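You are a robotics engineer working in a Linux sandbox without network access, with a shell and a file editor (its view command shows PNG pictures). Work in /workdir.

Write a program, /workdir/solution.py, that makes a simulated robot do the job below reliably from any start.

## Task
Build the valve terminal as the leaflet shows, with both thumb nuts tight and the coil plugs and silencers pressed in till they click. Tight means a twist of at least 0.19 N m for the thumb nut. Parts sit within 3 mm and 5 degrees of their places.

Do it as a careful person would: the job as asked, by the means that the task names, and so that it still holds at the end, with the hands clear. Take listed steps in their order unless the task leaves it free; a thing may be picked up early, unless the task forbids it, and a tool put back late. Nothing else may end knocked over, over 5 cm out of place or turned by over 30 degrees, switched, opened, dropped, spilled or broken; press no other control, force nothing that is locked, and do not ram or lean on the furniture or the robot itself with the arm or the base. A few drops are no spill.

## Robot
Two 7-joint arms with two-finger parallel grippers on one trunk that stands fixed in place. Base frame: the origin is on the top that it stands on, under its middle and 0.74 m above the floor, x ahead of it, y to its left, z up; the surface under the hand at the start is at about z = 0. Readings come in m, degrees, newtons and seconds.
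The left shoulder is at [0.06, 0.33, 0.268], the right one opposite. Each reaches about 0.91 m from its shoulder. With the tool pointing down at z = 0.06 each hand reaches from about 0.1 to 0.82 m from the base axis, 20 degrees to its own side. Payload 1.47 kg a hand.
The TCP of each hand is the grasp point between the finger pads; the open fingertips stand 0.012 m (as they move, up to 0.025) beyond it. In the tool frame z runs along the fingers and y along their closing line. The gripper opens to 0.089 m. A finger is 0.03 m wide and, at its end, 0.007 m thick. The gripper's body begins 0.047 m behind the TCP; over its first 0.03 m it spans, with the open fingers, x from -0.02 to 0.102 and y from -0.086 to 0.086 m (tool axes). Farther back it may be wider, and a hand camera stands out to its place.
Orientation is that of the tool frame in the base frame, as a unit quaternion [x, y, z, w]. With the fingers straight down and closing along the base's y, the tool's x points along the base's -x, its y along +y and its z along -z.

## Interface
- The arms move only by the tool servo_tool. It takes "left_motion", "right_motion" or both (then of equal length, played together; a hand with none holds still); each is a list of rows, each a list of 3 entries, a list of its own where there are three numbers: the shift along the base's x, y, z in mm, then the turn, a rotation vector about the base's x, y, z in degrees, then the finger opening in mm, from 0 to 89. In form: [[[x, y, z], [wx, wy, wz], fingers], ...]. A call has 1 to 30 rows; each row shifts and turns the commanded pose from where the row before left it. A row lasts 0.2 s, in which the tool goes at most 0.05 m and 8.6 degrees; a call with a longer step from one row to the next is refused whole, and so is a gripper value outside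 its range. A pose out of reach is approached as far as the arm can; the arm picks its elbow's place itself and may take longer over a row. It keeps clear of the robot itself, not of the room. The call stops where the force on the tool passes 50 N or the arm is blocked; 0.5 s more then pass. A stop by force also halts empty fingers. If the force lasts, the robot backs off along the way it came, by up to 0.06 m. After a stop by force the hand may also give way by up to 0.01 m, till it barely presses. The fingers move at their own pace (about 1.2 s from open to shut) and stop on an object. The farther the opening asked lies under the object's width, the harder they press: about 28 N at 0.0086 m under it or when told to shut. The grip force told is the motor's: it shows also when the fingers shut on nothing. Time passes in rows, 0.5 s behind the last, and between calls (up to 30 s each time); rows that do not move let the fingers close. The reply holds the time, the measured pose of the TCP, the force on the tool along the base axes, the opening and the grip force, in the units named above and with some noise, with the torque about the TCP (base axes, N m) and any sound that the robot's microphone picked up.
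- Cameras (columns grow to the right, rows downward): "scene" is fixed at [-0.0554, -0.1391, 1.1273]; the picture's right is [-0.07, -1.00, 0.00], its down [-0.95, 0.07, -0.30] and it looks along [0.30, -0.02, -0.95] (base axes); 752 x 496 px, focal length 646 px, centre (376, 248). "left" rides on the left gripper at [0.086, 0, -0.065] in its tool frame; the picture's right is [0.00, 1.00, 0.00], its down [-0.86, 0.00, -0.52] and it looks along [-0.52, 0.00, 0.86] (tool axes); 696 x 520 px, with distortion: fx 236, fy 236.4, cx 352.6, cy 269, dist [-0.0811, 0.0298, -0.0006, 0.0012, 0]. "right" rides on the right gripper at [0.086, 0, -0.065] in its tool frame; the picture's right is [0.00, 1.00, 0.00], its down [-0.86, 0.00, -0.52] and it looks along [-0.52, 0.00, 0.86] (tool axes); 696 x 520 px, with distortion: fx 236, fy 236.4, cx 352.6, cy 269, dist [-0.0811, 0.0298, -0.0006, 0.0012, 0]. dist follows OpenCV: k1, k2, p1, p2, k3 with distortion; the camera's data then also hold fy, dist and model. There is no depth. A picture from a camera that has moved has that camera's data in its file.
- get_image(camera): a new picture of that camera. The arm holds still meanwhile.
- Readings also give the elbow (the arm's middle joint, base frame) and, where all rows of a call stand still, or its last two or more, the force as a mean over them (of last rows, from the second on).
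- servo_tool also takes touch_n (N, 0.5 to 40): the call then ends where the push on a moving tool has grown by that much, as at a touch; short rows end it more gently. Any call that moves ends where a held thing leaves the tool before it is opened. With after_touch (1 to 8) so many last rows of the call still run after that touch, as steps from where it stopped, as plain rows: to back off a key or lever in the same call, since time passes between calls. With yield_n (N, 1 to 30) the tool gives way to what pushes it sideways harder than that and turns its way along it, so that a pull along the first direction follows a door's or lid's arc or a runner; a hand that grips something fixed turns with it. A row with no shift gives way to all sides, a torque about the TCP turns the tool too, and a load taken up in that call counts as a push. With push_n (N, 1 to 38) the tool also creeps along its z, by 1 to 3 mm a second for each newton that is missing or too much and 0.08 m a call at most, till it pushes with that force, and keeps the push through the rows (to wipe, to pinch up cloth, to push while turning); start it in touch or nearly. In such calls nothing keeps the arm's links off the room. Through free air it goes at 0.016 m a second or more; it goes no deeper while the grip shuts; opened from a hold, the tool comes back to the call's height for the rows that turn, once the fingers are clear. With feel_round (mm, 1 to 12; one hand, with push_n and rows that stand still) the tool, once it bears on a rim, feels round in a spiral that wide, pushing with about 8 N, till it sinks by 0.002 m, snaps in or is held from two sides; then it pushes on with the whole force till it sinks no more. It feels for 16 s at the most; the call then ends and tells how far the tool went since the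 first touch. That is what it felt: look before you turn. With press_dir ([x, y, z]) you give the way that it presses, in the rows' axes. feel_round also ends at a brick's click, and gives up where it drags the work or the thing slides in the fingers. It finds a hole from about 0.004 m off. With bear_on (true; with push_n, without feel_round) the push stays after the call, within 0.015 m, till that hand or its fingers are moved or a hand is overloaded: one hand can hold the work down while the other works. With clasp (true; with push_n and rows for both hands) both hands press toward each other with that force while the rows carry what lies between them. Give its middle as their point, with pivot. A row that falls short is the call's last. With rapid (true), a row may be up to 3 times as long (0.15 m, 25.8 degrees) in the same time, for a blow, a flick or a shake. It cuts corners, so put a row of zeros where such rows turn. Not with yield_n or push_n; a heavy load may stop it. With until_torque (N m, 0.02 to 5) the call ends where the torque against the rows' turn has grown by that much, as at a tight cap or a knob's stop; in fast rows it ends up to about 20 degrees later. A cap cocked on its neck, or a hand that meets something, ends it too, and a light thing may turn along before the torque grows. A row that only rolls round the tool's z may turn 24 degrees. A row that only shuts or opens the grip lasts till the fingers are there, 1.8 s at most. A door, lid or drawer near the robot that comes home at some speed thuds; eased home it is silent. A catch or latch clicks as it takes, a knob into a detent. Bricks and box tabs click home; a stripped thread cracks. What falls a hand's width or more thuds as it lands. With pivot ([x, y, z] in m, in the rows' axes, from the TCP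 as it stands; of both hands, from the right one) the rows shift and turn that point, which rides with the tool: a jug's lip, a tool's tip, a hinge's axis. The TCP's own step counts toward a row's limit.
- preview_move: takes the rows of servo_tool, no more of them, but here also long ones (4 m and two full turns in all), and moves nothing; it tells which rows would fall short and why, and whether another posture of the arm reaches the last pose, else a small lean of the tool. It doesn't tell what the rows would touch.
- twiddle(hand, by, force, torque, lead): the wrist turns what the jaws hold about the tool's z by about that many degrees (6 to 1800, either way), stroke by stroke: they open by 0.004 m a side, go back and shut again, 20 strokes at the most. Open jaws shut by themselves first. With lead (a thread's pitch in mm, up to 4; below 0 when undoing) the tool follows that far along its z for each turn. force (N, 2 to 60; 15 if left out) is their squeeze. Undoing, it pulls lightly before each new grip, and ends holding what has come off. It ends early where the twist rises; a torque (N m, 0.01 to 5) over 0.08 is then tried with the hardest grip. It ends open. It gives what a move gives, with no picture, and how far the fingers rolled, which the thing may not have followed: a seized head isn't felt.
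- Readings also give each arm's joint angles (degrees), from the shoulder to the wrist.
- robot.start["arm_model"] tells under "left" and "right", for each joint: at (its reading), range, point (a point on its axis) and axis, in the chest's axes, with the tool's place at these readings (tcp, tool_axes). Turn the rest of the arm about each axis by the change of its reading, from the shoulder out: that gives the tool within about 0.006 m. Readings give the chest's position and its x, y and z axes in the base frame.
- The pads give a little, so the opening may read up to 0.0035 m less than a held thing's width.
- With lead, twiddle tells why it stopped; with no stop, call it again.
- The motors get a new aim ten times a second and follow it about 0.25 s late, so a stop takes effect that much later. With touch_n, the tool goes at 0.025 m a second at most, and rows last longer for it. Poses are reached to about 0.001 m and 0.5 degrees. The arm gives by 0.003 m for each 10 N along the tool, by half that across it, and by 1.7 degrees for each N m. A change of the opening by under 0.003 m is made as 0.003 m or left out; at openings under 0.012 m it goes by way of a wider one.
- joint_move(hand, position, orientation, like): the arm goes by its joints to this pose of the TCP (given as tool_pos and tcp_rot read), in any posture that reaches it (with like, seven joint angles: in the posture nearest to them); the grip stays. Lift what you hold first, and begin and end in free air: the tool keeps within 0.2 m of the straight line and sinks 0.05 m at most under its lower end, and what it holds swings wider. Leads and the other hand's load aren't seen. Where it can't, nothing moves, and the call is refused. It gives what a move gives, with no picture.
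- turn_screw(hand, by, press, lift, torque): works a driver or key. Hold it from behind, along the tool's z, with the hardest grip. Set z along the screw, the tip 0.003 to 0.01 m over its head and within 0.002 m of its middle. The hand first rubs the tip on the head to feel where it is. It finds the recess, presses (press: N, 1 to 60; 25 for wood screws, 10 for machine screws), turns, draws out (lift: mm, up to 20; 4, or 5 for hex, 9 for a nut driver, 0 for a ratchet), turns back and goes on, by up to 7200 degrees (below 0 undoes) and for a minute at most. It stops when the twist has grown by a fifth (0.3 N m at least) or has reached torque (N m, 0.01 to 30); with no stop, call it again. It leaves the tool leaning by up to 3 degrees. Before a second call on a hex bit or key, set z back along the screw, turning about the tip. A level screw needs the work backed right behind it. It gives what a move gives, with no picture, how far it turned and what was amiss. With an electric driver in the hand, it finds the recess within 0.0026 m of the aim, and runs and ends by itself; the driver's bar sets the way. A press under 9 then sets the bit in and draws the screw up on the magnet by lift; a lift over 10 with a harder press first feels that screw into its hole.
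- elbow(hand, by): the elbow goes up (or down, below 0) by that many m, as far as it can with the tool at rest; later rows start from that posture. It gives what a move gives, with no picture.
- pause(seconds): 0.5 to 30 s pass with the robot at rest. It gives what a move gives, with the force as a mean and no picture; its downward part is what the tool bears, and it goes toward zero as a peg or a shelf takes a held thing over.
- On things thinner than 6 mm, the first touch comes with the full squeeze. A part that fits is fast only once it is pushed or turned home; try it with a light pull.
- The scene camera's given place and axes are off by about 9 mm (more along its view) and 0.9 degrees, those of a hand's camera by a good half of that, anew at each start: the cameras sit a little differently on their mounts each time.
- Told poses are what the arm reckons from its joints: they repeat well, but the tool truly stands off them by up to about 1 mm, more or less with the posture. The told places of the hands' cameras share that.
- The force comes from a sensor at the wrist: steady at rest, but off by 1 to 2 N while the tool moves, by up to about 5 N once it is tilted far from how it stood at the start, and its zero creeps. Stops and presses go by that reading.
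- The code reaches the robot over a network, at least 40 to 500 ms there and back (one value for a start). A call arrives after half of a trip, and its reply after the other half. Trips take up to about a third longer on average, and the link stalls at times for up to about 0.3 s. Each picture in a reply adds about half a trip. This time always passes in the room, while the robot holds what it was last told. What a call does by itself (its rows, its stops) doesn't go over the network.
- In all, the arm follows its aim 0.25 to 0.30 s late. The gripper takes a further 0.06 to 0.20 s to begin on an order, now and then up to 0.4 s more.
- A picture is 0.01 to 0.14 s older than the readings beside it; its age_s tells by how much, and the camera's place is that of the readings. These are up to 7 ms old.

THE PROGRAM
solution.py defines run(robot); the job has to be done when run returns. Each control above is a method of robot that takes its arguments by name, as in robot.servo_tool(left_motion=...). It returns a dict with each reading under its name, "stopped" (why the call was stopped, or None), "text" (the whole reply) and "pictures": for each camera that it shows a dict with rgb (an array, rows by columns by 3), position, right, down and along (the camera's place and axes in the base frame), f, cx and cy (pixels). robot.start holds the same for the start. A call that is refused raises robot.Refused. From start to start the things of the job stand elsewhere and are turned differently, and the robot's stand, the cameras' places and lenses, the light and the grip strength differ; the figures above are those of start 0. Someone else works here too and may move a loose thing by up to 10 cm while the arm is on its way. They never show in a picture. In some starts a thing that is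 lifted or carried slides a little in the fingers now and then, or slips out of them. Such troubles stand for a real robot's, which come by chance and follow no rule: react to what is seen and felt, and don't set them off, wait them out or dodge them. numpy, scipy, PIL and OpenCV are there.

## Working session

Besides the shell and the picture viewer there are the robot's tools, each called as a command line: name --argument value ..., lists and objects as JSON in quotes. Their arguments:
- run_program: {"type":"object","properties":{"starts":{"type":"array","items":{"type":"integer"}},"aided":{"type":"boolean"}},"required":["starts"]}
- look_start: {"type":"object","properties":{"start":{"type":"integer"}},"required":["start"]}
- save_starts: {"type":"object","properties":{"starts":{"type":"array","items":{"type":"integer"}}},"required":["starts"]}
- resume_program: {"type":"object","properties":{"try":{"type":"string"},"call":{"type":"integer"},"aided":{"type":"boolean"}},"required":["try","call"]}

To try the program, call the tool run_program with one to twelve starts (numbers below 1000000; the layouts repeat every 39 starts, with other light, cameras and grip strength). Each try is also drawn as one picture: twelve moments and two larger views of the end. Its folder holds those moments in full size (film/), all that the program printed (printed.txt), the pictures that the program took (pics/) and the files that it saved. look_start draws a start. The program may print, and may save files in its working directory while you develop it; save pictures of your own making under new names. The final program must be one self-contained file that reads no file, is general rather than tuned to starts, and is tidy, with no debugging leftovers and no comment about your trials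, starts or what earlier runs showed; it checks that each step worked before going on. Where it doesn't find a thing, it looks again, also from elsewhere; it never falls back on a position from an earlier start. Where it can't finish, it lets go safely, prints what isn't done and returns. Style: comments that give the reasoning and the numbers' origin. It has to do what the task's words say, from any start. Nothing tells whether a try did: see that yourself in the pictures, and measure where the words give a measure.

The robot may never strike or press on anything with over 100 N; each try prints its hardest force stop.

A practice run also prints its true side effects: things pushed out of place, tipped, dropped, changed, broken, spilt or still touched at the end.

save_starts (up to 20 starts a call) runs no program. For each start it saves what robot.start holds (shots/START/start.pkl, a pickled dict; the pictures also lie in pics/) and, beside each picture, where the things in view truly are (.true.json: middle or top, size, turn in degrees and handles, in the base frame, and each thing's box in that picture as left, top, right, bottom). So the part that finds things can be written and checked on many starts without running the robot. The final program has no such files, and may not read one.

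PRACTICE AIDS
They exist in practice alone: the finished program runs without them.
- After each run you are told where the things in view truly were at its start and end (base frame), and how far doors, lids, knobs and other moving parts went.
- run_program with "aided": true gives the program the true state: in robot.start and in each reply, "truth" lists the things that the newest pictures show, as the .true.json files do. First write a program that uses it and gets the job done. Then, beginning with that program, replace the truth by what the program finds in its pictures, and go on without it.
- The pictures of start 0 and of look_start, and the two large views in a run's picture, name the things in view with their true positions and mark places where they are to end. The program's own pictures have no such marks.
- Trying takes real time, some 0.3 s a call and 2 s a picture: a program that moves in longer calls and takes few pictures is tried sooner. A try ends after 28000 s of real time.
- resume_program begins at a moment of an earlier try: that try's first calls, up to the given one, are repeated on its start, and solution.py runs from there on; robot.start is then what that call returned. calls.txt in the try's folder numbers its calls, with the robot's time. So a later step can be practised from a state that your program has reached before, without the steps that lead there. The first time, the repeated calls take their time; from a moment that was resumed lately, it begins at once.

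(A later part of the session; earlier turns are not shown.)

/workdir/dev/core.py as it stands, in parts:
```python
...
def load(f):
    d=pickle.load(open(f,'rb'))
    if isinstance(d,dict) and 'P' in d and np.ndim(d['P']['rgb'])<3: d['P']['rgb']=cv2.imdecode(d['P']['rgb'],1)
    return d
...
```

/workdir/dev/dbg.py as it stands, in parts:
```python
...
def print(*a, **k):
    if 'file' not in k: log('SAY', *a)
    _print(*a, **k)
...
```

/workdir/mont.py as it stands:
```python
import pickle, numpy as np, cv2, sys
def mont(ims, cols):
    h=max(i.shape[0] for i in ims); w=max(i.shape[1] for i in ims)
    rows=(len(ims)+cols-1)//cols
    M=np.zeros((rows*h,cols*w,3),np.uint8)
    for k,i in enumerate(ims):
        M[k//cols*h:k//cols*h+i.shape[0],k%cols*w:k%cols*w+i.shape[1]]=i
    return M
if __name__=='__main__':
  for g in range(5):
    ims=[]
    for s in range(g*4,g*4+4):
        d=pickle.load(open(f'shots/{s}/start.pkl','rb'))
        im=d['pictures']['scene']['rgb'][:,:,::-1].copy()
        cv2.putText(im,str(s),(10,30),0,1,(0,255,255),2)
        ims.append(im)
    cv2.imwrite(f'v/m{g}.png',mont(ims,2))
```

```bash
cd /workdir && cat src/65_manifold.py src/68_reading.py src/70_lookout.py
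```

```text
# ---------------------------------------------------------------- finding the manifold and measuring the cameras

def spot_manifold(view, yaws):
    """The manifold's rough pose by its five dark gaskets, sought in the picture redrawn from above; None if they don't show."""
    cell, half, centre = 3.0, 190, 330 * X  # the stations then lie 12 cells apart
    steps = np.arange(-half, half + 1) * cell
    pixels = view.pixels(np.stack([*np.meshgrid(steps, steps), np.full((len(steps),) * 2, DECK)], -1) + centre)
    top = view.sample(np.log(view.rgb.mean(2) + 5), pixels)

    def best(yaws, scales):
        found = []
        for yaw, scale in itertools.product(yaws, scales):
            spin = cv2.getRotationMatrix2D((half, half), yaw, 1 / scale)
            turned = cv2.warpAffine(top, spin, top.shape, borderMode=cv2.BORDER_REPLICATE)
            gasket, deck = cv2.blur(turned, (7, 17)), cv2.blur(turned, (5, 17))
            sides = np.array([np.roll(deck, at + side, 1) - np.roll(gasket, at, 1) for at in range(-24, 25, 12) for side in (-6, 6)])
            _, contrast, _, middle = cv2.minMaxLoc(np.minimum(sides.mean(0), sides.min(0) + 0.3))
            found.append((contrast, yaw, scale, middle))
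        return max(found)

    # A camera that sits up to 20 mm off its told place shows the pattern up to a tenth larger or smaller.
    rough = best(yaws, (0.95, 1.05))[1]
    contrast, yaw, scale, middle = best(rough + np.arange(-3.0, 4), np.arange(0.89, 1.12, 0.02))
    if contrast < 0.55:  # the gaskets are darker than the deck by 0.7 to 1 in log brightness
        return None
    pose = shift(*centre) @ turn(yaw * Z) @ shift(*((np.array(middle) - half) * cell * scale))
    return shift(*((view.eye - apply(pose, DECK * Z)) * (1 - 1 / scale))) @ pose


def right_way_round(view, pose):
    """The gaskets look the same from both sides; the blue ports are at the back."""
    def blueness(candidate):
        rims = [(x + 6 * np.cos(a), y + 6 * np.sin(a), PORT_TOP) for x, y in PORTS for a in range(6)]
        pixels = view.pixels(apply(candidate, rims))
        rgb = view.sample(view.rgb, pixels[None])[0] + 5
        return (np.log(rgb[:, 2] / rgb[:, 0]).clip(0) * view.shows(pixels)).sum()

    return max((pose, pose @ turn(180 * Z)), key=blueness)


# One picture's measure of the manifold: the pose in the camera's frame, and the information on it in base axes.
Sighting = namedtuple("Sighting", "view seen information")


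def sight_manifold(view, cover, known):
    """Measures the manifold in one picture; a known pose, if there is one, narrows the search for its heading."""
    pose = spot_manifold(view, np.arange(-180.0, 0, 4) if known is None else [heading(known)])
    if pose is None:
        return None
    pose = right_way_round(view, pose) if known is None else pose
    # The gaskets alone come first: the many parallel edges round the deck are easily taken for each other.
    prior = stiffness((20, 20, 20, 0.7, 0.7, 5))
    pose = fit_pose(GASKETS, pose, [(view, cover)], prior, (4, 3, 3, 2, 2))
    pose = fit_pose(MANIFOLD, pose, [(view, cover)], prior, (2.5, 2.5, 2, 2, 1.5, 1.5))
    match = match_edges(view, MANIFOLD, pose, cover, 1.5)
    if (match.weights * (np.abs(match.misses) < 0.6)).sum() < max(200, 0.5 * len(match.misses)):
        return None
    information = normal_equations(match, pose[:3, 3], 1.5)[0] + 1e-3 * np.eye(6)
    # The arm truly stands up to 1 mm off its told pose, which no number of edge points averages out.
    doubt = np.linalg.inv(information) + np.diag(np.square([0.5, 0.5, 0.5, 0.2, 0.2, 0.1]))
    # Glare widens bright faces by a fraction of a pixel, which shows as an error in range: 0.5 mm at 250, 3 at 600.
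    sight_line = pose[:3, 3] - view.eye
    doubt[:3, :3] += np.outer(sight_line, sight_line) * (8e-6 * length(sight_line)) ** 2
    return Sighting(view, inverse(view.pose) @ pose, np.linalg.inv(doubt))


def calibrate(cameras, sightings):
    """Sets the cameras' mounts so that all sightings show one manifold that stands on the table, and gives its pose."""
    first = sightings[0].view.pose @ sightings[0].seen
    weights = [np.linalg.cholesky(sighting.information).T for sighting in sightings]

    def settle(values):
        for camera, step in zip(cameras, values[3:].reshape(-1, 6)):
            camera.mount = moved(camera.told_mount, step)
        return shift(first[0, 3] + values[0], first[1, 3] + values[1]) @ turn((heading(first) + values[2]) * Z)

    def misses(values):
        pose = settle(values)
        rows = [weight @ difference(pose, s.view.pose @ s.seen) for s, weight in zip(sightings, weights)]
        softened = [row / (1 + (length(row) / 6) ** 2) ** 0.25 for row in rows]  # one bad fit must not spoil the rest
        return np.concatenate(softened + [values[3:] / np.tile([10, 10, 10, 0.7, 0.7, 0.7], len(cameras))])

    return settle(least_squares(misses, np.zeros(3 + 6 * len(cameras))).x)
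# ---------------------------------------------------------------- finding parts in a picture

# The materials that betray a part on the table, the least patch of them (mm2) that counts, and the parts that may be behind it.
SEEDS = [(("red",), 150, [CLAMP]), (("blue",), 60, [BLUE]), (("orange", "brown", "brass"), 50, [COIL_PLUG, MUFFLER, THUMB]),
         (("light", "dark", "black"), 150, [WHITE, BLUE, BLANK, STAND])]
ON_TABLE = stiffness((3, 3, 0.01, 0.01, 0.01, 8))


def refine(view, thing, cover, prior):
    """Fits a thing to the edges, which may lie up to 2.2 mm off at first, and gives their support."""
    shape, reach = thing.kind.shape, max(2, 2.2 * view.scale(thing.middle))
    thing.pose = fit_pose(shape, thing.pose, [(view, cover)], prior, np.geomspace(reach, 1.5, 5))
    return support(view, shape, thing.pose, cover)


def identify(evidence, patch, kinds, upset, level=0.0):
    """The part of one of these kinds, lying on this level, that best explains a patch, and its support.

    A part is taken to lie as it was laid out unless the picture clearly says otherwise or its kind is among the upset.
    """
    view, chance, found = evidence.view, np.random.default_rng(0), []
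    for kind in kinds:
        shape = kind.shape
        for order, rest in enumerate(raised(np.array(kind.rests), level)):
            odds, count = (1, 400) if order == 0 else (0.95, 400) if kind in upset else (0.75, 120)
            # Each guess lays some point of the part, turned some way, on some pixel of the patch.
            guesses = np.column_stack([np.zeros((count, 2)), np.linspace(0, 360, count)])
            points = apply(planar(guesses) @ rest, chance.choice(shape.face_points, (count, 1)))[:, 0]
            rays = evidence.rays[chance.choice(patch, count)]
            guesses[:, :2] = (view.eye + rays * (points - view.eye)[:, 2:] / rays[:, 2:] - points)[:, :2]
            best, area = climb(lambda values: evidence.weigh(shape, planar(values) @ rest)[0], guesses,
                               np.abs(rest[:3, :3]) @ shape.bounds.half, flips=True)
            found.append((odds * area, Thing(kind, planar(best[None])[0] @ rest)))
    found.sort(key=lambda each: -each[0])
    cover = Obstacles(evidence.posed)
    rivals = [(area, thing, refine(view, thing, cover, ON_TABLE)) for area, thing in found[:3] if area >= 0.7 * max(found[0][0], 0)]
    return max(rivals, key=lambda rival: rival[0] * (0.5 + rival[2]), default=(0, None, 0))[1:]


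def detect(evidence, wanted, upset):
    """The parts of the wanted kinds that a picture shows besides its known scene, the largest patches taken first."""
    found, tried = [], {colours: np.zeros(len(evidence.rays), bool) for colours, _, _ in SEEDS}
    for _ in range(24):
        patches = [(area, patch, colours, kinds) for colours, least, kinds in SEEDS if wanted.intersection(kinds)
                   for area, patch in evidence.patches(colours) if area > least and tried[colours][patch].mean() < 0.5]
        if not patches:
            break
        _, patch, colours, kinds = max(patches, key=lambda each: each[0])
        tried[colours][patch] = True
        thing, backing = identify(evidence, patch, [kind for kind in kinds if kind in wanted], upset)
        if thing:
            seen = evidence.appraise(thing.kind.shape, thing.pose)
            room = Obstacles(evidence.posed).clearance(carry(thing.pose, thing.kind.spheres))
            # True parts fit by 0.4 to 0.85 with a support of 0.5 to 1; shadows and slivers of other things fail in one of these.
            if min(seen.fit / 0.25, backing / 0.4, (seen.fit + backing) / 0.9, seen.share / 0.4) > 1 and room > -4:
                thing.sharpness, thing.trust = seen.sharpness, seen.fit + backing + min(seen.sharpness, 1)
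                evidence.paint(thing.solids)
                found.append(thing)
    return found
# ---------------------------------------------------------------- looking about

Viewpoint = namedtuple("Viewpoint", "cost arm joints tool")
GRID = np.stack(np.meshgrid(np.arange(-600.0, 601, 20), np.arange(-370.0, 401, 20), [8.0]), -1)[:, :, 0]  # over the table


class Lookout:
    """Takes the pictures, and keeps what the bench knows in step with them."""

    def __init__(self, bench):
        self.bench, self.rig = bench, bench.rig
        self.sightings, self.sheets = [], []
        self.upset = set()  # kinds of which a part may have fallen over
        self.doubt = np.ones(GRID.shape[:2])  # how much it is worth looking at each cell of the grid

    def viewpoints(self, arm, point, height, ahead):
        """From all round, easy postures with the fingers down that have a point this far below and ahead of the camera."""
        space, mount = self.bench.space(arm, parked=True), arm.camera.told_mount
        place = shift(-ahead, 0, height) @ DOWN @ shift(*-mount[:3, 3])
        tools = np.array([shift(*point) @ turn(yaw * Z) @ place for yaw in range(0, 360, 30)])
        found = []
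        for tool in tools[space.for_hand(tools, hand_spheres(WIDEST), FLOOR - MARGIN) > MARGIN + 2]:
            eye = (tool @ mount)[:3, 3]
            if not any(solids.hide(eye, point[None])[0] for solids in (space.room, space.column)):
                joints, cost = arm.reach([tool], space).get(1, (None, np.inf))
                if cost < AWKWARD:  # the arm that is out already saves parking it
                    found.append(Viewpoint(cost + 10 * (not self.rig.other(arm).parked), arm, joints, tool))
        return found

    def visit(self, options, cost=lambda option: option.cost):
        """Takes a picture from the best viewpoint that the arm gets to; gives the arm and the view, or None."""
        for option in sorted(options, key=cost)[:4]:
            try:
                self.bench.send(option.arm, option.joints, opening=WIDEST)
                return option.arm, option.arm.look()
            except Setback:
                continue
        return None

    # ------------------------------------------------ the fixed scene

    def sight(self, arm, view):
        """Measures the manifold in a picture and adjusts it, and the cameras, to all measures so far."""
        cover = Obstacles((view.tool, solid) for solid in arm.cover(12))
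        sighting = sight_manifold(view, cover, self.bench.manifold)
        if sighting:
            self.sightings.append(sighting)
            self.bench.manifold = calibrate([each.camera for each in self.rig.arms], self.sightings)

    def begin(self):
        """Finds the manifold, has each camera see it from all sides to learn where that camera sits, and reads these views."""
        bench, views = self.bench, [(arm, arm.view_of(self.rig.robot.start)) for arm in self.rig.arms]
        for arm, view in views:
            self.sight(arm, view)
        if bench.manifold is None:
            self.seek_manifold()
        bench.fixtures = [(bench.manifold, solid) for solid in SURROUNDINGS]
        bench.fixtures += [(bench.manifold @ pose, solid) for pose, solid in LEAFLET_ZONE]
        for arm in self.rig.arms:
            arm.choose_parking(bench.space(arm, parked=True))
        for arm in self.rig.arms[::-1]:
            options = [option for x in (-45, 45) for option in self.viewpoints(arm, apply(bench.manifold, (x, 0, 45)), 210, 100)]
            for _ in range(7):
                if sum(sighting.view.camera is arm.camera for sighting in self.sightings) > 3:
                    break
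                taken = np.array([view.tool for each, view in views if each is arm])

                def sameness(option):
                    steps = difference(taken, np.broadcast_to(option.tool, taken.shape))
                    return option.cost - (0.1 * length(steps[:, :2]).clip(0, 150) + 0.6 * length(steps[:, 3:]).clip(0, 70)).min()

                if seen := self.visit(options, sameness):
                    views.append(seen)
                    self.sight(*seen)
        self.find_leaflet(views)
        for arm, view in views[2:]:
            self.observe(arm, view)

    def seek_manifold(self):
        """Looks for the manifold from well above the leaflet, over the middle of each arm's reach."""
        for arm, y, yaw in itertools.product(self.rig.arms, (0, 150, -150), (0, 40, -40)):
            tool = shift(300, y, 400) @ turn(yaw * Z) @ DOWN
            options = [Viewpoint(cost, arm, joints, tool) for joints, cost in arm.reach([tool], self.bench.space(arm, parked=True)).values()]
            if seen := self.visit(options):
                self.sight(*seen)
            if self.bench.manifold is not None:
                return
        raise Setback("the manifold is nowhere to be seen")

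    def find_leaflet(self, views):
        """Fits the leaflet to where paper hides the table, and keeps the arms off its true place from then on."""
        bench, samples = self.bench, []
        for arm, view in views:
            evidence = self.evidence(arm, view, [])
            pixels = np.flatnonzero(evidence.colours == TABLE_TOP)[::17]
            gains = evidence.gain(evidence.coarse_tones.reshape(-1, 3)[pixels], LIGHT, TABLE_TOP)
            samples.append((view.eye, evidence.rays[pixels], gains))

        def paper(values):
            tents = [Obstacles(leaflet(pose)[1:]) for pose in bench.manifold @ planar(values)]
            return np.array([sum(gains[tent.cast(eye, rays)[1] >= 0].sum() for eye, rays, gains in samples) for tent in tents])

        guesses = np.array(list(itertools.product(range(-150, 151, 60), range(215, 320, 25), range(-16, 17, 8))), float)
        best, _ = climb(paper, guesses, np.array([210, 100]), steps=(10, 6, 4, 3, 2, 1))
        self.sheets = leaflet(bench.manifold @ planar(best[None])[0], grown=6)
        bench.fixtures = [(bench.manifold, solid) for solid in SURROUNDINGS] + self.sheets

    # ------------------------------------------------ the parts

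    def scene(self, arm, tool, things, grown=2.5):
        """What an arm's camera has before it: the fixed scene, the robot, and these things."""
        posed = [(self.bench.manifold, solid) for solid in [TABLE] + MANIFOLD.solids] + self.sheets
        posed += [(tool, solid) for solid in arm.cover(grown)]
        posed += [(np.eye(4), solid) for solid in TRUNK + [solid for each in self.rig.arms for solid in each.chain.column]]
        return posed + [solid for thing in things for solid in thing.solids]

    def evidence(self, arm, view, things):
        return Evidence(view, self.scene(arm, view.tool, things))

    def covered(self, arm, tool):
        """Which cells of the grid an arm's camera sees from this tool pose, near enough to be sure of a plug."""
        eye, cells = tool @ arm.camera.mount, apply(self.bench.manifold, GRID.reshape(-1, 3))
        seen = arm.camera.shows(arm.camera.pixels(apply(inverse(eye), cells)), 15) & (length(cells - eye[:3, 3]) < 450)
        seen[seen] = ~Obstacles(self.scene(arm, tool, self.bench.things)).hide(eye[:3, 3], cells[seen], grown=3)
        return seen.reshape(GRID.shape[:2])

    def observe(self, arm, view):
        """Reads a picture: a part that it gainsays, or shows much better than before, is found anew."""
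        things = self.bench.things
        evidence, doubted = self.evidence(arm, view, [thing for thing in things if thing.fitted]), []
        for thing in sorted((thing for thing in things if not thing.fitted), key=lambda thing: length(thing.middle - view.eye)):
            seen = evidence.appraise(thing.kind.shape, thing.pose)
            judged = seen.share > 0.4 and length(thing.middle - view.eye) < FARTHEST - 60
            if judged and (seen.fit < 0.1 or seen.sharpness > 1.25 * thing.sharpness):
                doubted.append((thing, seen))
            else:
                evidence.paint(thing.solids)
        wanted = {kind for kind in KINDS if sum(thing.kind is kind and thing.fitted for thing in things) < kind.count}
        fresh = detect(evidence, wanted, self.upset)
        taken = Obstacles(solid for thing in fresh for solid in thing.solids)
        for thing, seen in doubted:
            if seen.fit < 0 or taken.clearance(carry(thing.pose, thing.kind.spheres)) < -3:
                things.remove(thing)
                self.suspect(thing.middle, 0.3 * (seen.fit < 0))
        things += fresh
        for kind in KINDS:  # where there seem to be too many, the least sure are old places or illusions
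            ranked = sorted((thing for thing in things if thing.kind is kind),
                            key=lambda thing: -thing.trust - 9 * thing.fitted - 0.5 * (thing in fresh))
            for thing in ranked[kind.count:]:
                things.remove(thing)
        self.doubt[self.covered(arm, view.tool)] *= 0.15

    def suspect(self, point, weight=1.0):
        """Makes the next search begin round this point."""
        self.doubt += weight * np.exp(-0.5 * (length((apply(self.bench.manifold, GRID) - point)[..., :2]) / 90) ** 2)

    def search(self):
        """Takes and reads one more picture, of the part of the table that is most in doubt."""
        bench, cells = self.bench, apply(self.bench.manifold, GRID)
        body = Obstacles(self.scene(self.rig.arms[0], raised(DOWN, 1000), bench.things)[1:])
        free = body.clearance(np.dstack([cells, np.zeros(cells.shape[:2])])[..., None, :]) > 8
        # Parts are laid out within reach, and seldom behind the leaflet or at the table's rim.
        worth = free * np.exp(-(length(GRID[..., :2] / (560, 330)) / 1.1) ** 4)
        for _ in range(8):
            most = cv2.GaussianBlur(self.doubt * worth, (0, 0), 3) * free
            point = cells.reshape(-1, 3)[most.argmax()]
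            options = [option for arm in self.rig.arms for height, ahead in ((250, 70), (230, 210))
                       for option in self.viewpoints(arm, point, height, ahead)]
            stake = (self.doubt * worth * (length(cells - point) < 300)).sum()
            seen = self.visit(options, lambda option: option.cost
                              - 80 * (self.doubt * worth)[self.covered(option.arm, option.tool)].sum() / stake)
            self.doubt[length(cells - point) < 70] *= 0.3
            if seen:
                return self.observe(*seen)
        raise Setback("the arms find no place to look from")

    def survey(self):
        """Looks about till the whole kit is known, so that no hand comes down on a part unseen."""
        for _ in range(10):
            if len(self.bench.things) < sum(kind.count for kind in KINDS):
                self.search()

    def find(self, kind):
        """The loose parts of a kind, searched for if none is known."""
        for _ in range(14):
            if self.bench.loose(kind):
                return self.bench.loose(kind)
            self.search()
        raise Setback(f"no {kind.name} is to be found")

    def inspect(self, thing):
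        """Looks at a part from close by, since its heading or even its kind may be wrong if it was only seen from afar."""
        point = thing.middle * (1, 1, 0) + (2 * thing.middle[2] + 3) * Z
        for height, ahead in ((165, 70), (190, 150), (260, 60)):
            if seen := self.visit([option for arm in self.rig.arms for option in self.viewpoints(arm, point, height, ahead)]):
                return self.observe(*seen)
        return None
```

```bash
cd /workdir && cat dev/dbg.py dev/x1.py lg.sh build.py dev/ed.py; ls runs
```

```text
import pickle, os, time, traceback
np.set_printoptions(suppress=True, precision=2, linewidth=250)
LOG = open('log.txt', 'w')
def log(*a): print(*a, file=LOG, flush=True)
SKIP = ('left_', 'right_', 'chest', 't:', 'left joints', 'right joints')
G = dict(n=0, pics=0, truth=[], job=None, t0=time.time())
_call = Rig.call
def _logged(self, control, **a):
    try: r = _call(self, control, **a)
    except self.robot.Refused as e:
        G['n'] += 1; log('   REFUSED', control, e, np.round(a.get('like', 0))); raise
    G['n'] += 1
    if r.get('truth') is not None and r.get('pictures'): G['truth'] = r['truth']
    keys = {k: v for k, v in r.items() if not k.startswith(SKIP) and not k.startswith('stopped') and k not in ('text', 'pictures', 'truth', 't', 'stopped', 'taken')}
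    side = a.get('hand') or a.get('camera') or ('left' if 'left_motion' in a else 'right')
    arm = self.arms[side == 'right']
    opts = {k: v for k, v in a.items() if not k.endswith('_motion') and k not in ('position', 'orientation', 'like', 'hand', 'camera', 'press_dir')}
    extra = 'dq %.1f' % np.abs(arm.joints - a['like']).max() if control == 'joint_move' else ''
    if control == 'get_image':
        G['pics'] += 1; job = G['job']; P = dict(r['pictures'][side]); P['rgb'] = cv2.imencode('.png', np.asarray(P['rgb'], np.uint8))[1]
        h = job.hands.hold
        pickle.dump(dict(P=P, truth=r.get('truth'), state={k: v for k, v in self.arms[0].readings.items() if k not in ('pictures', 'truth', 'text', 'arm_model')},
                         things=[(t.kind.name, t.pose, t.fitted, t.sharpness, t.trust) for t in job.bench.things], fitted=list(job.fitted), n=G['n'],
                         hold=h and (h.thing.kind.name, h.pose, tuple(h.move.grasp))), open('%03d_%s.pkl' % (G['pics'], side[0]), 'wb'))
        log('  #%d PIC %03d_%s' % (G['n'], G['pics'], side[0]), 'by', traceback.extract_stack()[-3].name); return r
    log('  #%d %.0fs %s %s' % (G['n'], self.arms[0].readings['t'], control[:5], side[0]), opts or '', arm.tool[:3, 3].round(1), 'F', arm.force, 'w %.1f' % arm.opening, 'T', arm.torque, 'q', arm.joints.round().astype(int), 'dR', difference(G.get('ref', arm.tool), arm.tool)[3:].round(1) if control != 'joint_move' and 'ref' in G else '', (r.get('stopped') or '')[:70], keys or '', extra)
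    return r
Rig.call = _logged
def wrap(cls, name, after=None, before=None):
    old = getattr(cls, name)
    def new(self, *a, **k):
        b = before(self, *a, **k) if before else None
        r = old(self, *a, **k)
        if after: after(self, r, b, *a, **k)
        return r
    setattr(cls, name, new)
def truth_near(c, d=20): return [(u['name'][-6:], (1000 * np.array(u['centre']) - c).round(1), u['yaw'], u['tilt']) for u in G['truth'] if length(1000 * np.array(u['centre']) - c) < d]
def _begun(self, *a):
    b = self.bench; pickle.dump((b.manifold, [x.camera.mount for x in b.rig.arms]), open('cal.pkl', 'wb')); pickle.dump(self.sheets[0][0], open('tent.pkl', 'wb'))
    log('BEGUN M', b.manifold[:2, 3], round(heading(b.manifold), 1), len(self.sightings), 'tent', self.sheets[0][0][:2, 3], [difference(x.camera.told_mount, x.camera.mount) for x in b.rig.arms])
wrap(Lookout, 'begin', _begun)
def _obs(self, r, b, arm, view):
    old, t0 = b; now = self.bench.things
    f = lambda t: '%s(%.0f,%.0f,%.0f|%.0f s%.1f t%.1f)' % (t.kind.name.replace('silencer holder', 'holder')[:5], *t.middle, heading(t.pose), t.sharpness, t.trust)
    log('   obs %d things %.1fs' % (len(now), time.time() - t0), ' '.join('-' + f(t) for t in old if t not in now and not any(length(u.middle - t.middle) < 8 and u.kind is t.kind for u in now)), ' '.join('+' + f(t) for t in now if t not in old))
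wrap(Lookout, 'observe', _obs, lambda self, *a: (list(self.bench.things), time.time()))
wrap(Lookout, 'search', None, lambda self: log('SEARCH'))
wrap(Lookout, 'inspect', None, lambda self, t: log('INSPECT', t.kind.name, t.middle))
wrap(Hands, 'pick', None, lambda self, t, m: log('PICK', t.kind.name, t.middle.round(), m.arm.side, 'fits' if m.fits else 'STAGE to %s' % m.place.pose[:3, 3].round(), 'cost %.0f %.0f %.0f' % (m.grasp.cost, m.pick.cost, m.place.cost), 'real %.0f' % (time.time() - G['t0'])))
def _held(self, r, b, thing, move):
    tm = shift(*self.shape.middle); log('   hold vs plan', difference(inverse(move.grasp.tool) @ tm, self.pose @ tm))
wrap(Hold, '__init__', _held)
def _meas(self, r, b, view):
    tm = shift(*self.shape.middle); log('   measure %.2f' % r, difference(b @ tm, self.pose @ tm), 'truth', truth_near(apply(view.tool @ self.pose, self.shape.middle)))
wrap(Hold, 'measure', _meas, lambda self, v: self.pose)
wrap(Job, 'manifold_in', lambda self, r, b, arm, view, step, *a: log('   manifold', difference(self.bench.manifold @ step.place, r @ step.place)))
wrap(Job, 'seat', lambda self, r, b, step, arm, tool: log('SEAT', step.name, r, 'from', b, 'to', difference(tool, arm.tool)), lambda self, step, arm, tool: (G.update(ref=tool), difference(tool, arm.tool))[1])
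wrap(Job, 'come_over', lambda self, r, b, *a: G.update(ref=r[1]))
wrap(Hands, 'withdraw', lambda *a: G.pop('ref', 0))
wrap(Job, 'locate', lambda self, r, b, step, arm, thing: log('   locate %.1f' % r, truth_near(apply(self.bench.manifold @ step.place, step.kind.shape.middle))))
_refine = refine
def refine(view, thing, cover, prior):
    p = thing.middle; r = _refine(view, thing, cover, prior)
    if prior is not ON_TABLE: log('   low %.2f' % r, thing.middle - p, 'truth', truth_near(thing.middle))
    return r
_print = print
def print(*a, **k):
    if 'file' not in k: log('SAY', *a)
    _print(*a, **k)
wrap(Job, '__init__', lambda self, r, b, robot: (G.update(job=self), pickle.dump(robot.start, open('start.pkl', 'wb'))))
_run = run
def run(robot):
    try: _run(robot)
    except Exception: log(traceback.format_exc()); raise
    finally: print('real %.0f cpu %.0f sim %.0f calls %d pics %d fitted %d' % (time.time() - G['t0'], time.process_time(), G['job'].rig.arms[0].readings['t'], G['n'], G['pics'], len(G['job'].fitted)))
def _xbuild(self):
    self.lookout.begin(); self.lookout.survey()
    S = {s.name: s for s in STEPS}
    def peek(arm, step, tag):
        arm.look(); log('PEEK', tag, truth_near(apply(self.bench.manifold @ step.place, step.kind.shape.middle), 12))
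    def put(n): self.persist(n, lambda: self.install(S[n])); return S[n]
    def across():
        y = G['lasty'] @ self.bench.manifold[:3, :3]
        return pinch((0, 0, 6), -Z, X if abs(y[1]) > 0.7 else Y, 18)
    def tips(step): return [g for c in (X, Y) for g in pinch((0, 0, 2 * step.kind.shape.middle[2]), -Z, c, 0)]
    def regrasp(step, push, **o):
        arm, tool = self.come_over(step, across(), 4)
        arm.go(raised(tool, 4 if push else 0), pace=5, touch_n=8, rest=1); arm.grip(0); arm.servo(rest=2); peek(arm, step, 'gripped')
        if push: arm.press(push, **o)
        arm.grip(26); self.hands.withdraw(arm); peek(arm, step, 'after regrasp')
    def poke(step, push, **o):
        arm, tool = self.come_over(step, tips(step), 0)
        arm.go(raised(tool, 9), pace=5, touch_n=8); arm.servo(raised(tool, -4), pace=2, touch_n=3)
        try: arm.press(push, **o)
        except self.rig.robot.Refused: arm.press(push)
        self.hands.withdraw(arm); peek(arm, step, 'after poke %s' % o)
    for n in ('white valve in station 1', 'blue valve in station 2', 'white valve in station 3'): put(n)
    s = put('coil plug in station 1'); regrasp(s, 22)
    G['tilt'] = 4; s = put('coil plug in station 2'); poke(s, 22); regrasp(s, 0)
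    s = put('coil plug in station 3'); regrasp(s, 22, **{})
    G['tilt'] = 0; s = put('left silencer'); poke(s, 22, yield_n=2)
Job.build = _xbuild
_aim = Job.aim
def _xaim(self, step):
    tool = _aim(self, step); G['lasty'] = tool[:3, 1]
    p = (self.bench.manifold @ step.place)[:3, 3]
    return shift(*p) @ turn(G.get('tilt', 0) * tool[:3, 1]) @ shift(*-p) @ tool
Job.aim = _xaim
#!/bin/bash
for d in runs/$1*; do f=$d/log.txt; echo "== $d"
grep -vE "^  #" $f | cut -c1-${2:-200}; grep -E "left the|reach|sound|passed its|blocked" $f | cut -c1-300; done
import sys,glob
parts=[open(f).read().rstrip('\n') for f in sorted(glob.glob('/workdir/src/*.py'))]+[open(f).read().rstrip('\n') for f in sys.argv[1:]]
open('/workdir/solution.py','w').write('\n\n\n'.join(parts)+'\n')
def sub(f, old, new):
    f='/workdir/src/'+f if '/' not in f else f
    s=open(f).read(); assert s.count(old)==1,(f,old[:80],s.count(old)); open(f,'w').write(s.replace(old,new))
def between(f, a, b, new):
    f='/workdir/src/'+f if '/' not in f else f
    s=open(f).read(); i=s.index(a); j=s.index(b,i+1) if b else len(s); open(f,'w').write(s[:i]+new+s[j:])
002_start1
003_start1
004_start1
005_start1
006_start1
007_start1
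008_start1
009_start1
010_start1
011_start1
012_start1
013_start1
014_start1
015_start1
016_start1
017_start1
018_start1
019_start1
020_start0
020_start15
020_start16
020_start2
020_start4
020_start5
021_start2
021_start3
021_start6
022_start2
022_start3
022_start6
023_start1
023_start4
023_start5
023_start7
023_start8
023_start9
```

```bash
cd /workdir && grep -n -B14 -A3 "after poke" runs/023_start4/log.txt | cut -c1-260 | head -60; grep -h "heard" runs/023*/log.txt | grep -o "heard[^}]*" | sort | uniq -c; grep -h "heard" runs/022*/log.txt | grep -o "heard[^}]*" | sort | uniq -c
```

```text
297-   locate 3.7 [('l plug', array([ 0.2, -0.4,  4.5]), -91.0, 0)]
298-  #223 389s servo l  [314.6  85.8 146.9] F [-0.3 -0.3 -0.6] w 0.0 T [ 0.08 -0.03 -0.02] q [ 58  12   0 120 -21  86 -24] dR    
299-  #224 390s joint l  [307.6  95.5 147.4] F [-0.3 -0.5 -0.6] w 0.0 T [ 0.08 -0.03 -0.01] q [ 53  -4  -3 134 -11  68 -36] dR    dq 3.0
300-  #225 391s joint l  [316.1 106.3 158.3] F [-0.1 -0.4 -0.4] w 0.0 T [ 0.05 -0.02  0.01] q [ 41 -20   0 149   0  51 -49] dR    dq 0.3
301-  #226 PIC 041_l by come_over
302-   manifold [-0.05  0.32 -0.02 -0.03 -0.08 -0.04]
303-  #227 392s servo l {'touch_n': 8} [316.1 106.2 158.4] F [-0.2 -0.4 -0.5] w 0.0 T [ 0.04 -0.03  0.01] q [ 41 -20   0 149   0  51 -49] dR    
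304-  #228 394s servo l {'touch_n': 8} [315.8 106.6 142.2] F [ 0.1 -0.5 -0.6] w 0.0 T [0.05 0.02 0.01] q [ 41 -18   0 151   0  48 -49] dR [0.  0.2 0.2]   
305-  #229 395s servo l {'touch_n': 3} [316.5 106.3 137.5] F [-0.2 -0.2  0.4] w 0.0 T [0.03 0.   0.01] q [ 41 -18   0 151   0  47 -49] dR [-0.   0.2  0.2] stopped in row 5 (left hand): the force on the tool changed by as much  
306-  #230 398s servo l {'push_n': 22} [318.4 104.4 133.5] F [-5.2  3.3 23.7] w 0.0 T [0.22 0.12 0.01] q [ 41 -17   0 151   0  45 -49] dR [-0.3 -0.2  0.2]  {'heard': 'snap'} 
307-  #231 400s servo l {'push_n': 2} [316.3 106.4 133.2] F [ 0.2 -1.2  2.2] w 0.0 T [ 0.07 -0.06  0.01] q [ 41 -17   0 151   0  46 -49] dR [-0.1  0.1  0.2]   
308-  #232 401s servo l  [315.5 106.9 157.9] F [-0.2 -0.6 -0.7] w 0.0 T [ 0.08 -0.04  0.01] q [ 41 -20   0 149   0  51 -49] dR [-0.1  0.1  0.2]   
309-  #233 402s servo l  [315.6 106.8 157.7] F [-0.1 -0.6 -0.7] w 0.0 T [ 0.08 -0.02  0.01] q [ 41 -20   0 149   0  51 -49] dR [-0.   0.2  0.2]   
310-  #234 PIC 042_l by peek
311:PEEK after poke {} [('l plug', array([ 0.2, -0.4, -0.5]), -91.0, 0)]
312-  #235 404s servo l  [315.6 106.9 157.7] F [-0.2 -0.6 -0.7] w 26.1 T [ 0.07 -0.04  0.01] q [ 41 -20   0 149   0  51 -49] dR    
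313-  #236 406s joint l  [315.8 106.2 138.2] F [-0.1 -0.1 -0.6] w 26.1 T [ 0.   -0.02  0.01] q [  42  -17    0  151    0   47 -139] dR    dq 0.4
314-  #237 PIC 043_l by come_over
--
436-  #331 556s servo l  [316.3 247.3 117.8] F [-0.2 -0.5 -0.2] w 0.0 T [ 0.03 -0.02  0.03] q [-20 -21   6 164  52  64  40] dR    
437-  #332 557s joint l  [297.6 235.6 142.7] F [-0.2 -0.9 -0.1] w 0.0 T [ 0.11 -0.04  0.  ] q [  1 -29   3 159  26  63  31] dR    dq 0.2
438-  #333 559s joint l  [317.8 225.3 197.1] F [-0.3 -0.8 -0.5] w 0.0 T [ 0.1  -0.04  0.01] q [ 21 -38   1 155   0  63  22] dR    dq 0.8
439-  #334 560s joint l  [317.2 225.2 146.9] F [-0.2 -0.8 -0.2] w 0.0 T [ 0.1  -0.03  0.01] q [ 21 -33   1 161   1  52  22] dR    dq 1.1
440-  #335 PIC 059_l by come_over
441-   manifold [-0.05 -0.01 -1.   -0.08 -0.02 -0.  ]
442-  #336 561s servo l {'touch_n': 8} [316.9 225.3 131. ] F [ 0.1 -0.6  0.1] w 0.0 T [0.08 0.01 0.01] q [ 21 -31   1 162   1  49  22] dR    
443-  #337 563s servo l {'touch_n': 8} [317.  225.4 115. ] F [-0.2 -1.  -0.2] w 0.0 T [ 0.14 -0.03  0.02] q [ 21 -29   1 164   1  45  22] dR [0.2 0.1 0.1]   
444-  #338 564s servo l {'touch_n': 3} [317.8 224.8 107.6] F [-0.1 -0.7  0.5] w 0.0 T [0.1  0.01 0.01] q [ 21 -27   1 164   1  43  22] dR [0.2 0.1 0.1] stopped in row 6 (left hand): the force on the tool changed by as much  
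445-  #339 567s servo l {'push_n': 22, 'yield_n': 2} [318.  225.4 106.4] F [-2.9 -1.9 21.8] w 0.0 T [0.14 0.09 0.03] q [ 21 -28   1 165   1  42  22] dR [-0.3 -0.4  0.1]  {'heard': 'snap'} 
446-  #340 569s servo l {'push_n': 2} [314.3 226.5 106.3] F [ 1.6 -1.4  2.4] w 0.0 T [ 0.1  -0.05  0.01] q [ 21 -28   1 165   1  43  22] dR [0.1 0.  0.1]   
447-  #341 570s servo l  [312.9 227.1 130.6] F [-0.4 -0.6 -0.2] w 0.0 T [ 0.09 -0.05  0.  ] q [ 21 -32   1 163   1  49  22] dR [0.1 0.1 0.1]   
448-  #342 571s servo l  [313.  227.1 130.5] F [-0.3 -0.5  0. ] w 0.0 T [ 0.07 -0.05  0.  ] q [ 21 -32   1 163   1  49  22] dR [0.1 0.1 0.1]   
449-  #343 PIC 060_l by peek
450:PEEK after poke {'yield_n': 2} [('lencer', array([ 0.8, -0.4, -0.5]), 79.0, 0)]
451-  #344 PIC 061_l by recover
452-   obs 15 things 0.8s  
453-SAY real 736 cpu 76 sim 571 calls 344 pics 61 fitted 7
     24 heard': 'snap'
      6 heard': 'snap'
```

```bash
cd /workdir && cat dev/t6.py; cat dev/core.py; cat dev/truthfit.py | head -40; ls shots; python -c "
import json;d=json.load(open('shots/3/pics/000_scene.true.json'));print(json.dumps(d)[:3000])"
```

```text
from core import *
exec(open('dev/devlib.py').read().replace("open('log.txt', 'w')","sys.stdout"))
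class R: start=load('shots/1/start.pkl')
rig=Rig(R); b=Bench(rig); b.manifold=M=shift(300,70.5,0)@turn([0,0,-90])
b.things,b.fixtures=truth_things(json.load(open('shots/1/pics/000_scene.true.json'))['things'],[(395,200),(256,416)])
for k in (WHITE,BLANK,CLAMP,THUMB,COIL_PLUG,MUFFLER): print(k.name,k.turns_needed)
for k,g in places(M):
    t=[t for t in b.things if t.kind is k and not t.fitted][0]
    for i in range(3):
            t0=time.time(); m=b.plan(t,g)
            print(k.name,t.middle.round(),m and (m.fits,m.arm.side,round(m.grasp.cost),m.pick.opening,m.pick.hover[:3,2].round(1),round(m.pick.cost),m.pick.joints.round(),m.place.opening,round(m.place.cost),m.place.joints.round()),round(time.time()-t0,2))
            if not m or m.fits: break
            t.pose=m.place.pose
    t.fitted=True; t.pose=g
import sys,glob,pickle,json,time,os
sys.path.insert(0,'/workdir/dev'); sys.path.insert(0,'/workdir')
for _f in sorted(glob.glob('/workdir/src/*.py')): exec(compile(open(_f).read(),_f,'exec'))
from mont import mont
np.set_printoptions(suppress=True,precision=2,linewidth=200)
def load(f):
    d=pickle.load(open(f,'rb'))
    if isinstance(d,dict) and 'P' in d and np.ndim(d['P']['rgb'])<3: d['P']['rgb']=cv2.imdecode(d['P']['rgb'],1)
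    return d
def tool_of(st,h):
    T=shift(*(1000*np.array(st[h+'_tool_pos']))); T[:3,:3]=Rotation.from_quat(st[h+'_tcp_rot']).as_matrix(); return T
def start_view(s,h):
    d=load(f'/workdir/shots/{s}/start.pkl'); T=tool_of(d,h); c=Camera(d['pictures'][h],T)
    return View(c,d['pictures'][h],1000*d[h+'_grip_width'])
def file_view(f,cam,h):
    d=load(f); return View(cam,d['P'],1000*d['state'][h+'_grip_width'])
NOTHING=Obstacles([])
def overlay(view,items,scale=1,around=None,size=None,cover=NOTHING,gamma=0.8):
    im=(255*(np.clip(view.rgb[:,:,::-1],0,255)/255)**gamma).astype(np.uint8); o=np.zeros(2)
    if around is not None:
        c=view.pixels(np.array([around]))[0]; o=np.round(c-np.array(size)/2)
        im=cv2.warpAffine(im,np.array([[1,0,-o[0]],[0,1,-o[1]]],float),tuple(size))
    im=cv2.resize(im,None,fx=scale,fy=scale,interpolation=cv2.INTER_CUBIC)
    for shape,pose in items:
        p=apply(pose,shape.outline(apply(inverse(pose),view.eye))[0])
        if len(p)==0: continue
        p=p[~cover.hide(view.eye,p-2*unit(p-view.eye),0.6)]
        if len(p)==0: continue
        for u in (view.pixels(p)-o+0.5)*scale-0.5:
            if np.abs(u).max()<1e4: cv2.circle(im,tuple(np.round(u).astype(int)),0 if scale<2 else 1,(0,255,0),-1)
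    return cv2.rotate(im,cv2.ROTATE_180)
def label(im,t): cv2.putText(im,t,(4,14),0,0.45,(0,255,255),1); return im
def truth_pose(t):
    n=t['name']; c=1000*np.array(t['centre'])
    return c,t['yaw'],t['tilt']
class Fake:
    def __init__(self,start): self.start=start
    class Refused(Exception): pass
def load_run(d):
    """rig, bench (calibrated) and a list of (name, arm, view, data) for a logged run"""
    rig=Rig(Fake(load(d+'/start.pkl'))); b=Bench(rig); b.manifold,mounts=load(d+'/cal.pkl')
    for a,m in zip(rig.arms,mounts): a.camera.mount=m
    out=[]
    for f in sorted(glob.glob(d+'/[0-9][0-9][0-9]_*.pkl')):
        D=load(f); n=os.path.basename(f)[:-4]; a=rig.arms[n[4]=='r']; out.append((n,a,D))
    return rig,b,out
def enter(rig,a,D):
    for arm in rig.arms: arm.note(D['state'])
    return a.view_of({'pictures':{a.side:D['P']}})
from core import *
exec(open('dev/devlib.py').read().split("def lying")[1].join(["def lying",""]))
def hand(v,a,g=3): return [(v.tool,s) for s in a.cover(g)]
def true_things(d,b,views):
    """things from the truth, with colours of valves and headings of silencers settled by the pictures"""
    T=list(load(d+'/truth.pkl').values()); out=[]
    for u in T:
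        th,fx=truth_things([u],[])
        if u['name']=='silencer holder': th=[Thing(STAND,shift(1000*u['centre'][0],1000*u['centre'][1],0)@turn(u['yaw']*Z))]
        if not th: continue
        t=th[0]
        def at(p):
            c=[v.sample(v.rgb,v.pixels(p[None])[None])[0,0] for v,a in views if v.shows(v.pixels(p[None]))[0] and length(v.eye-p)<450 and not Obstacles(hand(v,a)).hide(v.eye,p[None])[0]]
            return np.median(np.log(np.array(c)+5),0) if c else np.zeros(3)
        if t.kind is BLUE:
            c=at(apply(t.pose,(0,-10,29)))
            if max(c[2]-c[0],*(np.diff(at(apply(t.pose,q))[::2])[0] for q in ((0,-18,30),(0,0,15))))<0.15: t.kind=WHITE
        if t.kind is MUFFLER:
            c=1000*np.array(u['centre']); c[2]=0
            def red(y):
                P=shift(*c)@turn(y*Z)@MUFFLER.rests[0]; a=at(apply(P,(0,3,45))); return a[0]-a[2]
            ys=np.arange(0,360,10.); r=np.array([red(y) for y in ys]); r=np.maximum(r-np.median(r),0)**3
            y=np.degrees(np.angle((r*np.exp(1j*np.radians(ys))).sum())); t.pose=shift(*c)@turn(y*Z)@MUFFLER.rests[0]
        out.append(t)
    for t in out:
        sights=[(v,Obstacles(hand(v,a)+[(o.pose,s) for o in out if o is not t for s in o.kind.shape.solids]+[(b.manifold,s) for s in MANIFOLD.solids])) for v,a in views if length(v.eye-t.middle)<380]
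        p0=t.pose; t.pose=fit_pose(t.kind.shape,t.pose,sights,stiffness((1,1,.01,.01,.01,10 if t.kind is MUFFLER else 1)),(2,1.5,1.5))
        t.off=difference(p0@shift(*t.kind.shape.middle),t.pose@shift(*t.kind.shape.middle))
    return out,[u for u in T if u['name']=='leaflet']
KN={k.name:k for k in (WHITE,BLUE,BLANK,CLAMP,THUMB,COIL_PLUG,MUFFLER,STAND)}
if __name__=='__main__':
    for d in sorted(glob.glob('runs/'+sys.argv[1]+'*')):
        rig,b,pics=load_run(d); views=[(enter(rig,a,D),a) for n,a,D in pics]
        th,lf=true_things(d,b,views); O=np.array([t.off for t in th]); print(d,len(th),O.mean(0),O.std(0))
        pickle.dump(([(t.kind.name,t.pose) for t in th],lf),open(d+'/things.pkl','wb'))
0
1
10
11
12
13
14
15
16
17
18
19
2
3
4
5
6
7
8
9
{"time_s": 0.0, "things": [{"name": "solenoid valve", "centre": [0.301, 0.28, 0.03], "size": [0.022, 0.054, 0.059], "yaw": 109.0, "tilt": 0, "foot_top_z": [0.0, 0.059], "box": [231, 223, 264, 258]}, {"name": "solenoid valve", "centre": [0.295, 0.441, 0.03], "size": [0.022, 0.054, 0.059], "yaw": -89.0, "tilt": 0, "foot_top_z": [0.0, 0.059], "box": [139, 258, 172, 299]}, {"name": "solenoid valve", "centre": [0.093, 0.172, 0.03], "size": [0.022, 0.054, 0.059], "yaw": -2.0, "tilt": 0, "foot_top_z": [0.0, 0.059], "box": [336, 315, 372, 341]}, {"name": "solenoid valve", "centre": [0.302, 0.371, 0.03], "size": [0.022, 0.054, 0.059], "yaw": -76.0, "tilt": 0, "foot_top_z": [0.0, 0.059], "box": [176, 239, 212, 279]}, {"name": "blanking block", "centre": [0.207, 0.401, 0.015], "size": [0.022, 0.054, 0.03], "yaw": -155.0, "tilt": 0, "foot_top_z": [0.0, 0.03], "box": [180, 302, 216, 337]}, {"name": "clamp bar", "centre": [0.239, 0.142, 0.005], "size": [0.266, 0.014, 0.01], "yaw": -91.0, "tilt": 0, "foot_top_z": [0.0, 0.01], "box": [262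, 211, 411, 276]}, {"name": "thumb nut", "centre": [0.104, -0.001, 0.009], "size": [0.025, 0.025, 0.017], "yaw": 83.0, "tilt": 0, "foot_top_z": [0.0, 0.017], "box": [440, 273, 455, 290]}, {"name": "thumb nut", "centre": [0.227, -0.025, 0.009], "size": [0.025, 0.025, 0.017], "yaw": -75.0, "tilt": 0, "foot_top_z": [0.0, 0.017], "box": [423, 203, 438, 219]}, {"name": "silencer", "centre": [0.163, 0.147, 0.008], "size": [0.017, 0.017, 0.05], "yaw": 101.0, "tilt": 93, "foot_top_z": [-0.003, 0.019], "box": [345, 270, 360, 300]}, {"name": "silencer", "centre": [0.352, -0.418, 0.008], "size": [0.017, 0.017, 0.05], "yaw": -99.0, "tilt": 93, "foot_top_z": [-0.002, 0.018], "box": [585, 64, 612, 76]}, {"name": "coil plug", "centre": [0.216, -0.259, 0.009], "size": [0.018, 0.018, 0.027], "yaw": 53.0, "tilt": 90, "foot_top_z": [0.0, 0.018], "box": [546, 159, 564, 175]}, {"name": "coil plug", "centre": [0.39, -0.122, 0.009], "size": [0.018, 0.018, 0.027], "yaw": -68.0, "tilt": 90, "foot_top_z": [0.0, 0.018], "box": [433, 103, 449, 121]}, {"name": "coil plug", "centre": [0.098, -0.057, 0.009], "size": [0.018, 0.018, 0.027], "yaw": 63.0, "tilt": 90, "foot_top_z": [0.0, 0.018], "box": [471, 265, 488, 279]}, {"name": "coil plug", "centre": [0.157, -0.247, 0.009], "size": [0.018, 0.018, 0.027], "yaw": 121.0, "tilt": 90, "foot_top_z": [0.0, 0.018], "box": [556, 188, 574, 207]}, {"name": "leaflet", "centre": [0.566, 0.068, 0.133], "size": [0.42, 0.193, 0.265], "yaw": -82.0, "tilt": 0, "foot_top_z": [0.0, 0.265], "box": [169, 0, 432, 167]}, {"name": "silencer holder", "centre": [0.395, -0.22, 0.009], "size": [0.09, 0.032, 0.018], "yaw": -90.0, "tilt": 0, "foot_top_z": [0.0, 0.018], "box": [463, 71, 517, 108]}]}
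```

```bash
cd /workdir && sed -n '/def lying/,$p' dev/devlib.py; python - <<'E'
import json,collections
c=collections.Counter()
for s in range(20):
    d=json.load(open(f'/workdir/shots/{s}/pics/000_scene.true.json'))['things']
    for t in d: c[t['name'],t['tilt'],t['foot_top_z'][1]//0.005]+=1
    print(s,len(d),end='; ')
print(c)
E
```

```text
def lying(c, yaw, mid):
    return shift(*c) @ turn([0, 0, yaw]) @ turn([0, 90, 0]) @ shift(z=-mid)
def truth_things(truth, whites):
    out = []; fixtures = []
    for t in truth:
        c = 1000 * np.array(t['centre']); n = t['name']; yaw = t['yaw']
        if n == 'solenoid valve':
            k = WHITE if any(length(c[:2] - w) < 15 for w in whites) else BLUE
        else: k = {'blanking block': BLANK, 'clamp bar': CLAMP, 'thumb nut': THUMB, 'coil plug': COIL_PLUG, 'silencer': MUFFLER}.get(n)
        if k is None:
            P = shift(c[0], c[1], 0) @ turn(yaw * Z)
            if n == 'leaflet': fixtures += [(P @ turn(a * Z) @ shift(0, -97, 0) @ turn(-20 * X), box((-210, 210), (0, 60), (0, 282))) for a in (0, 180)]
            if n == 'silencer holder': fixtures += [(P, HOLDER.solids[0])]
            continue
        out.append(Thing(k, shift(c[0], c[1], 0) @ turn((yaw + (90 if k in (COIL_PLUG, MUFFLER) else 0)) * Z) @ k.rests[0]))
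    return out, fixtures
def places(M):
    P = [(k, shift(STATIONS[s], 0, DECK)) for k, s in ((WHITE, 0), (BLUE, 1), (WHITE, 2), (BLUE, 4), (BLANK, 3))]
    P += [(CLAMP, shift(0, STUDS[0][1], DECK + 30))] + [(THUMB, shift(x, y, DECK + 40)) for x, y in STUDS]
    P += [(COIL_PLUG, shift(STATIONS[s], COIL_Y, DECK + COIL_TOP + 0.2)) for s in (0, 1, 2, 4)] + [(MUFFLER, shift(x, y, PORT_TOP - 12)) for x, y in PORTS]
    return [(k, M @ p) for k, p in P]
0 14; 1 16; 2 16; 3 16; 4 16; 5 14; 6 16; 7 15; 8 16; 9 16; 10 16; 11 16; 12 16; 13 16; 14 16; 15 16; 16 16; 17 16; 18 16; 19 16; Counter({('coil plug', 90, 3.0): 80, ('solenoid valve', 0, 11.0): 79, ('thumb nut', 0, 3.0): 39, ('silencer', 93, 3.0): 39, ('blanking block', 0, 5.0): 20, ('clamp bar', 0, 2.0): 20, ('leaflet', 0, 53.0): 19, ('silencer holder', 0, 3.0): 18, ('silencer', 93, 4.0): 1})
```

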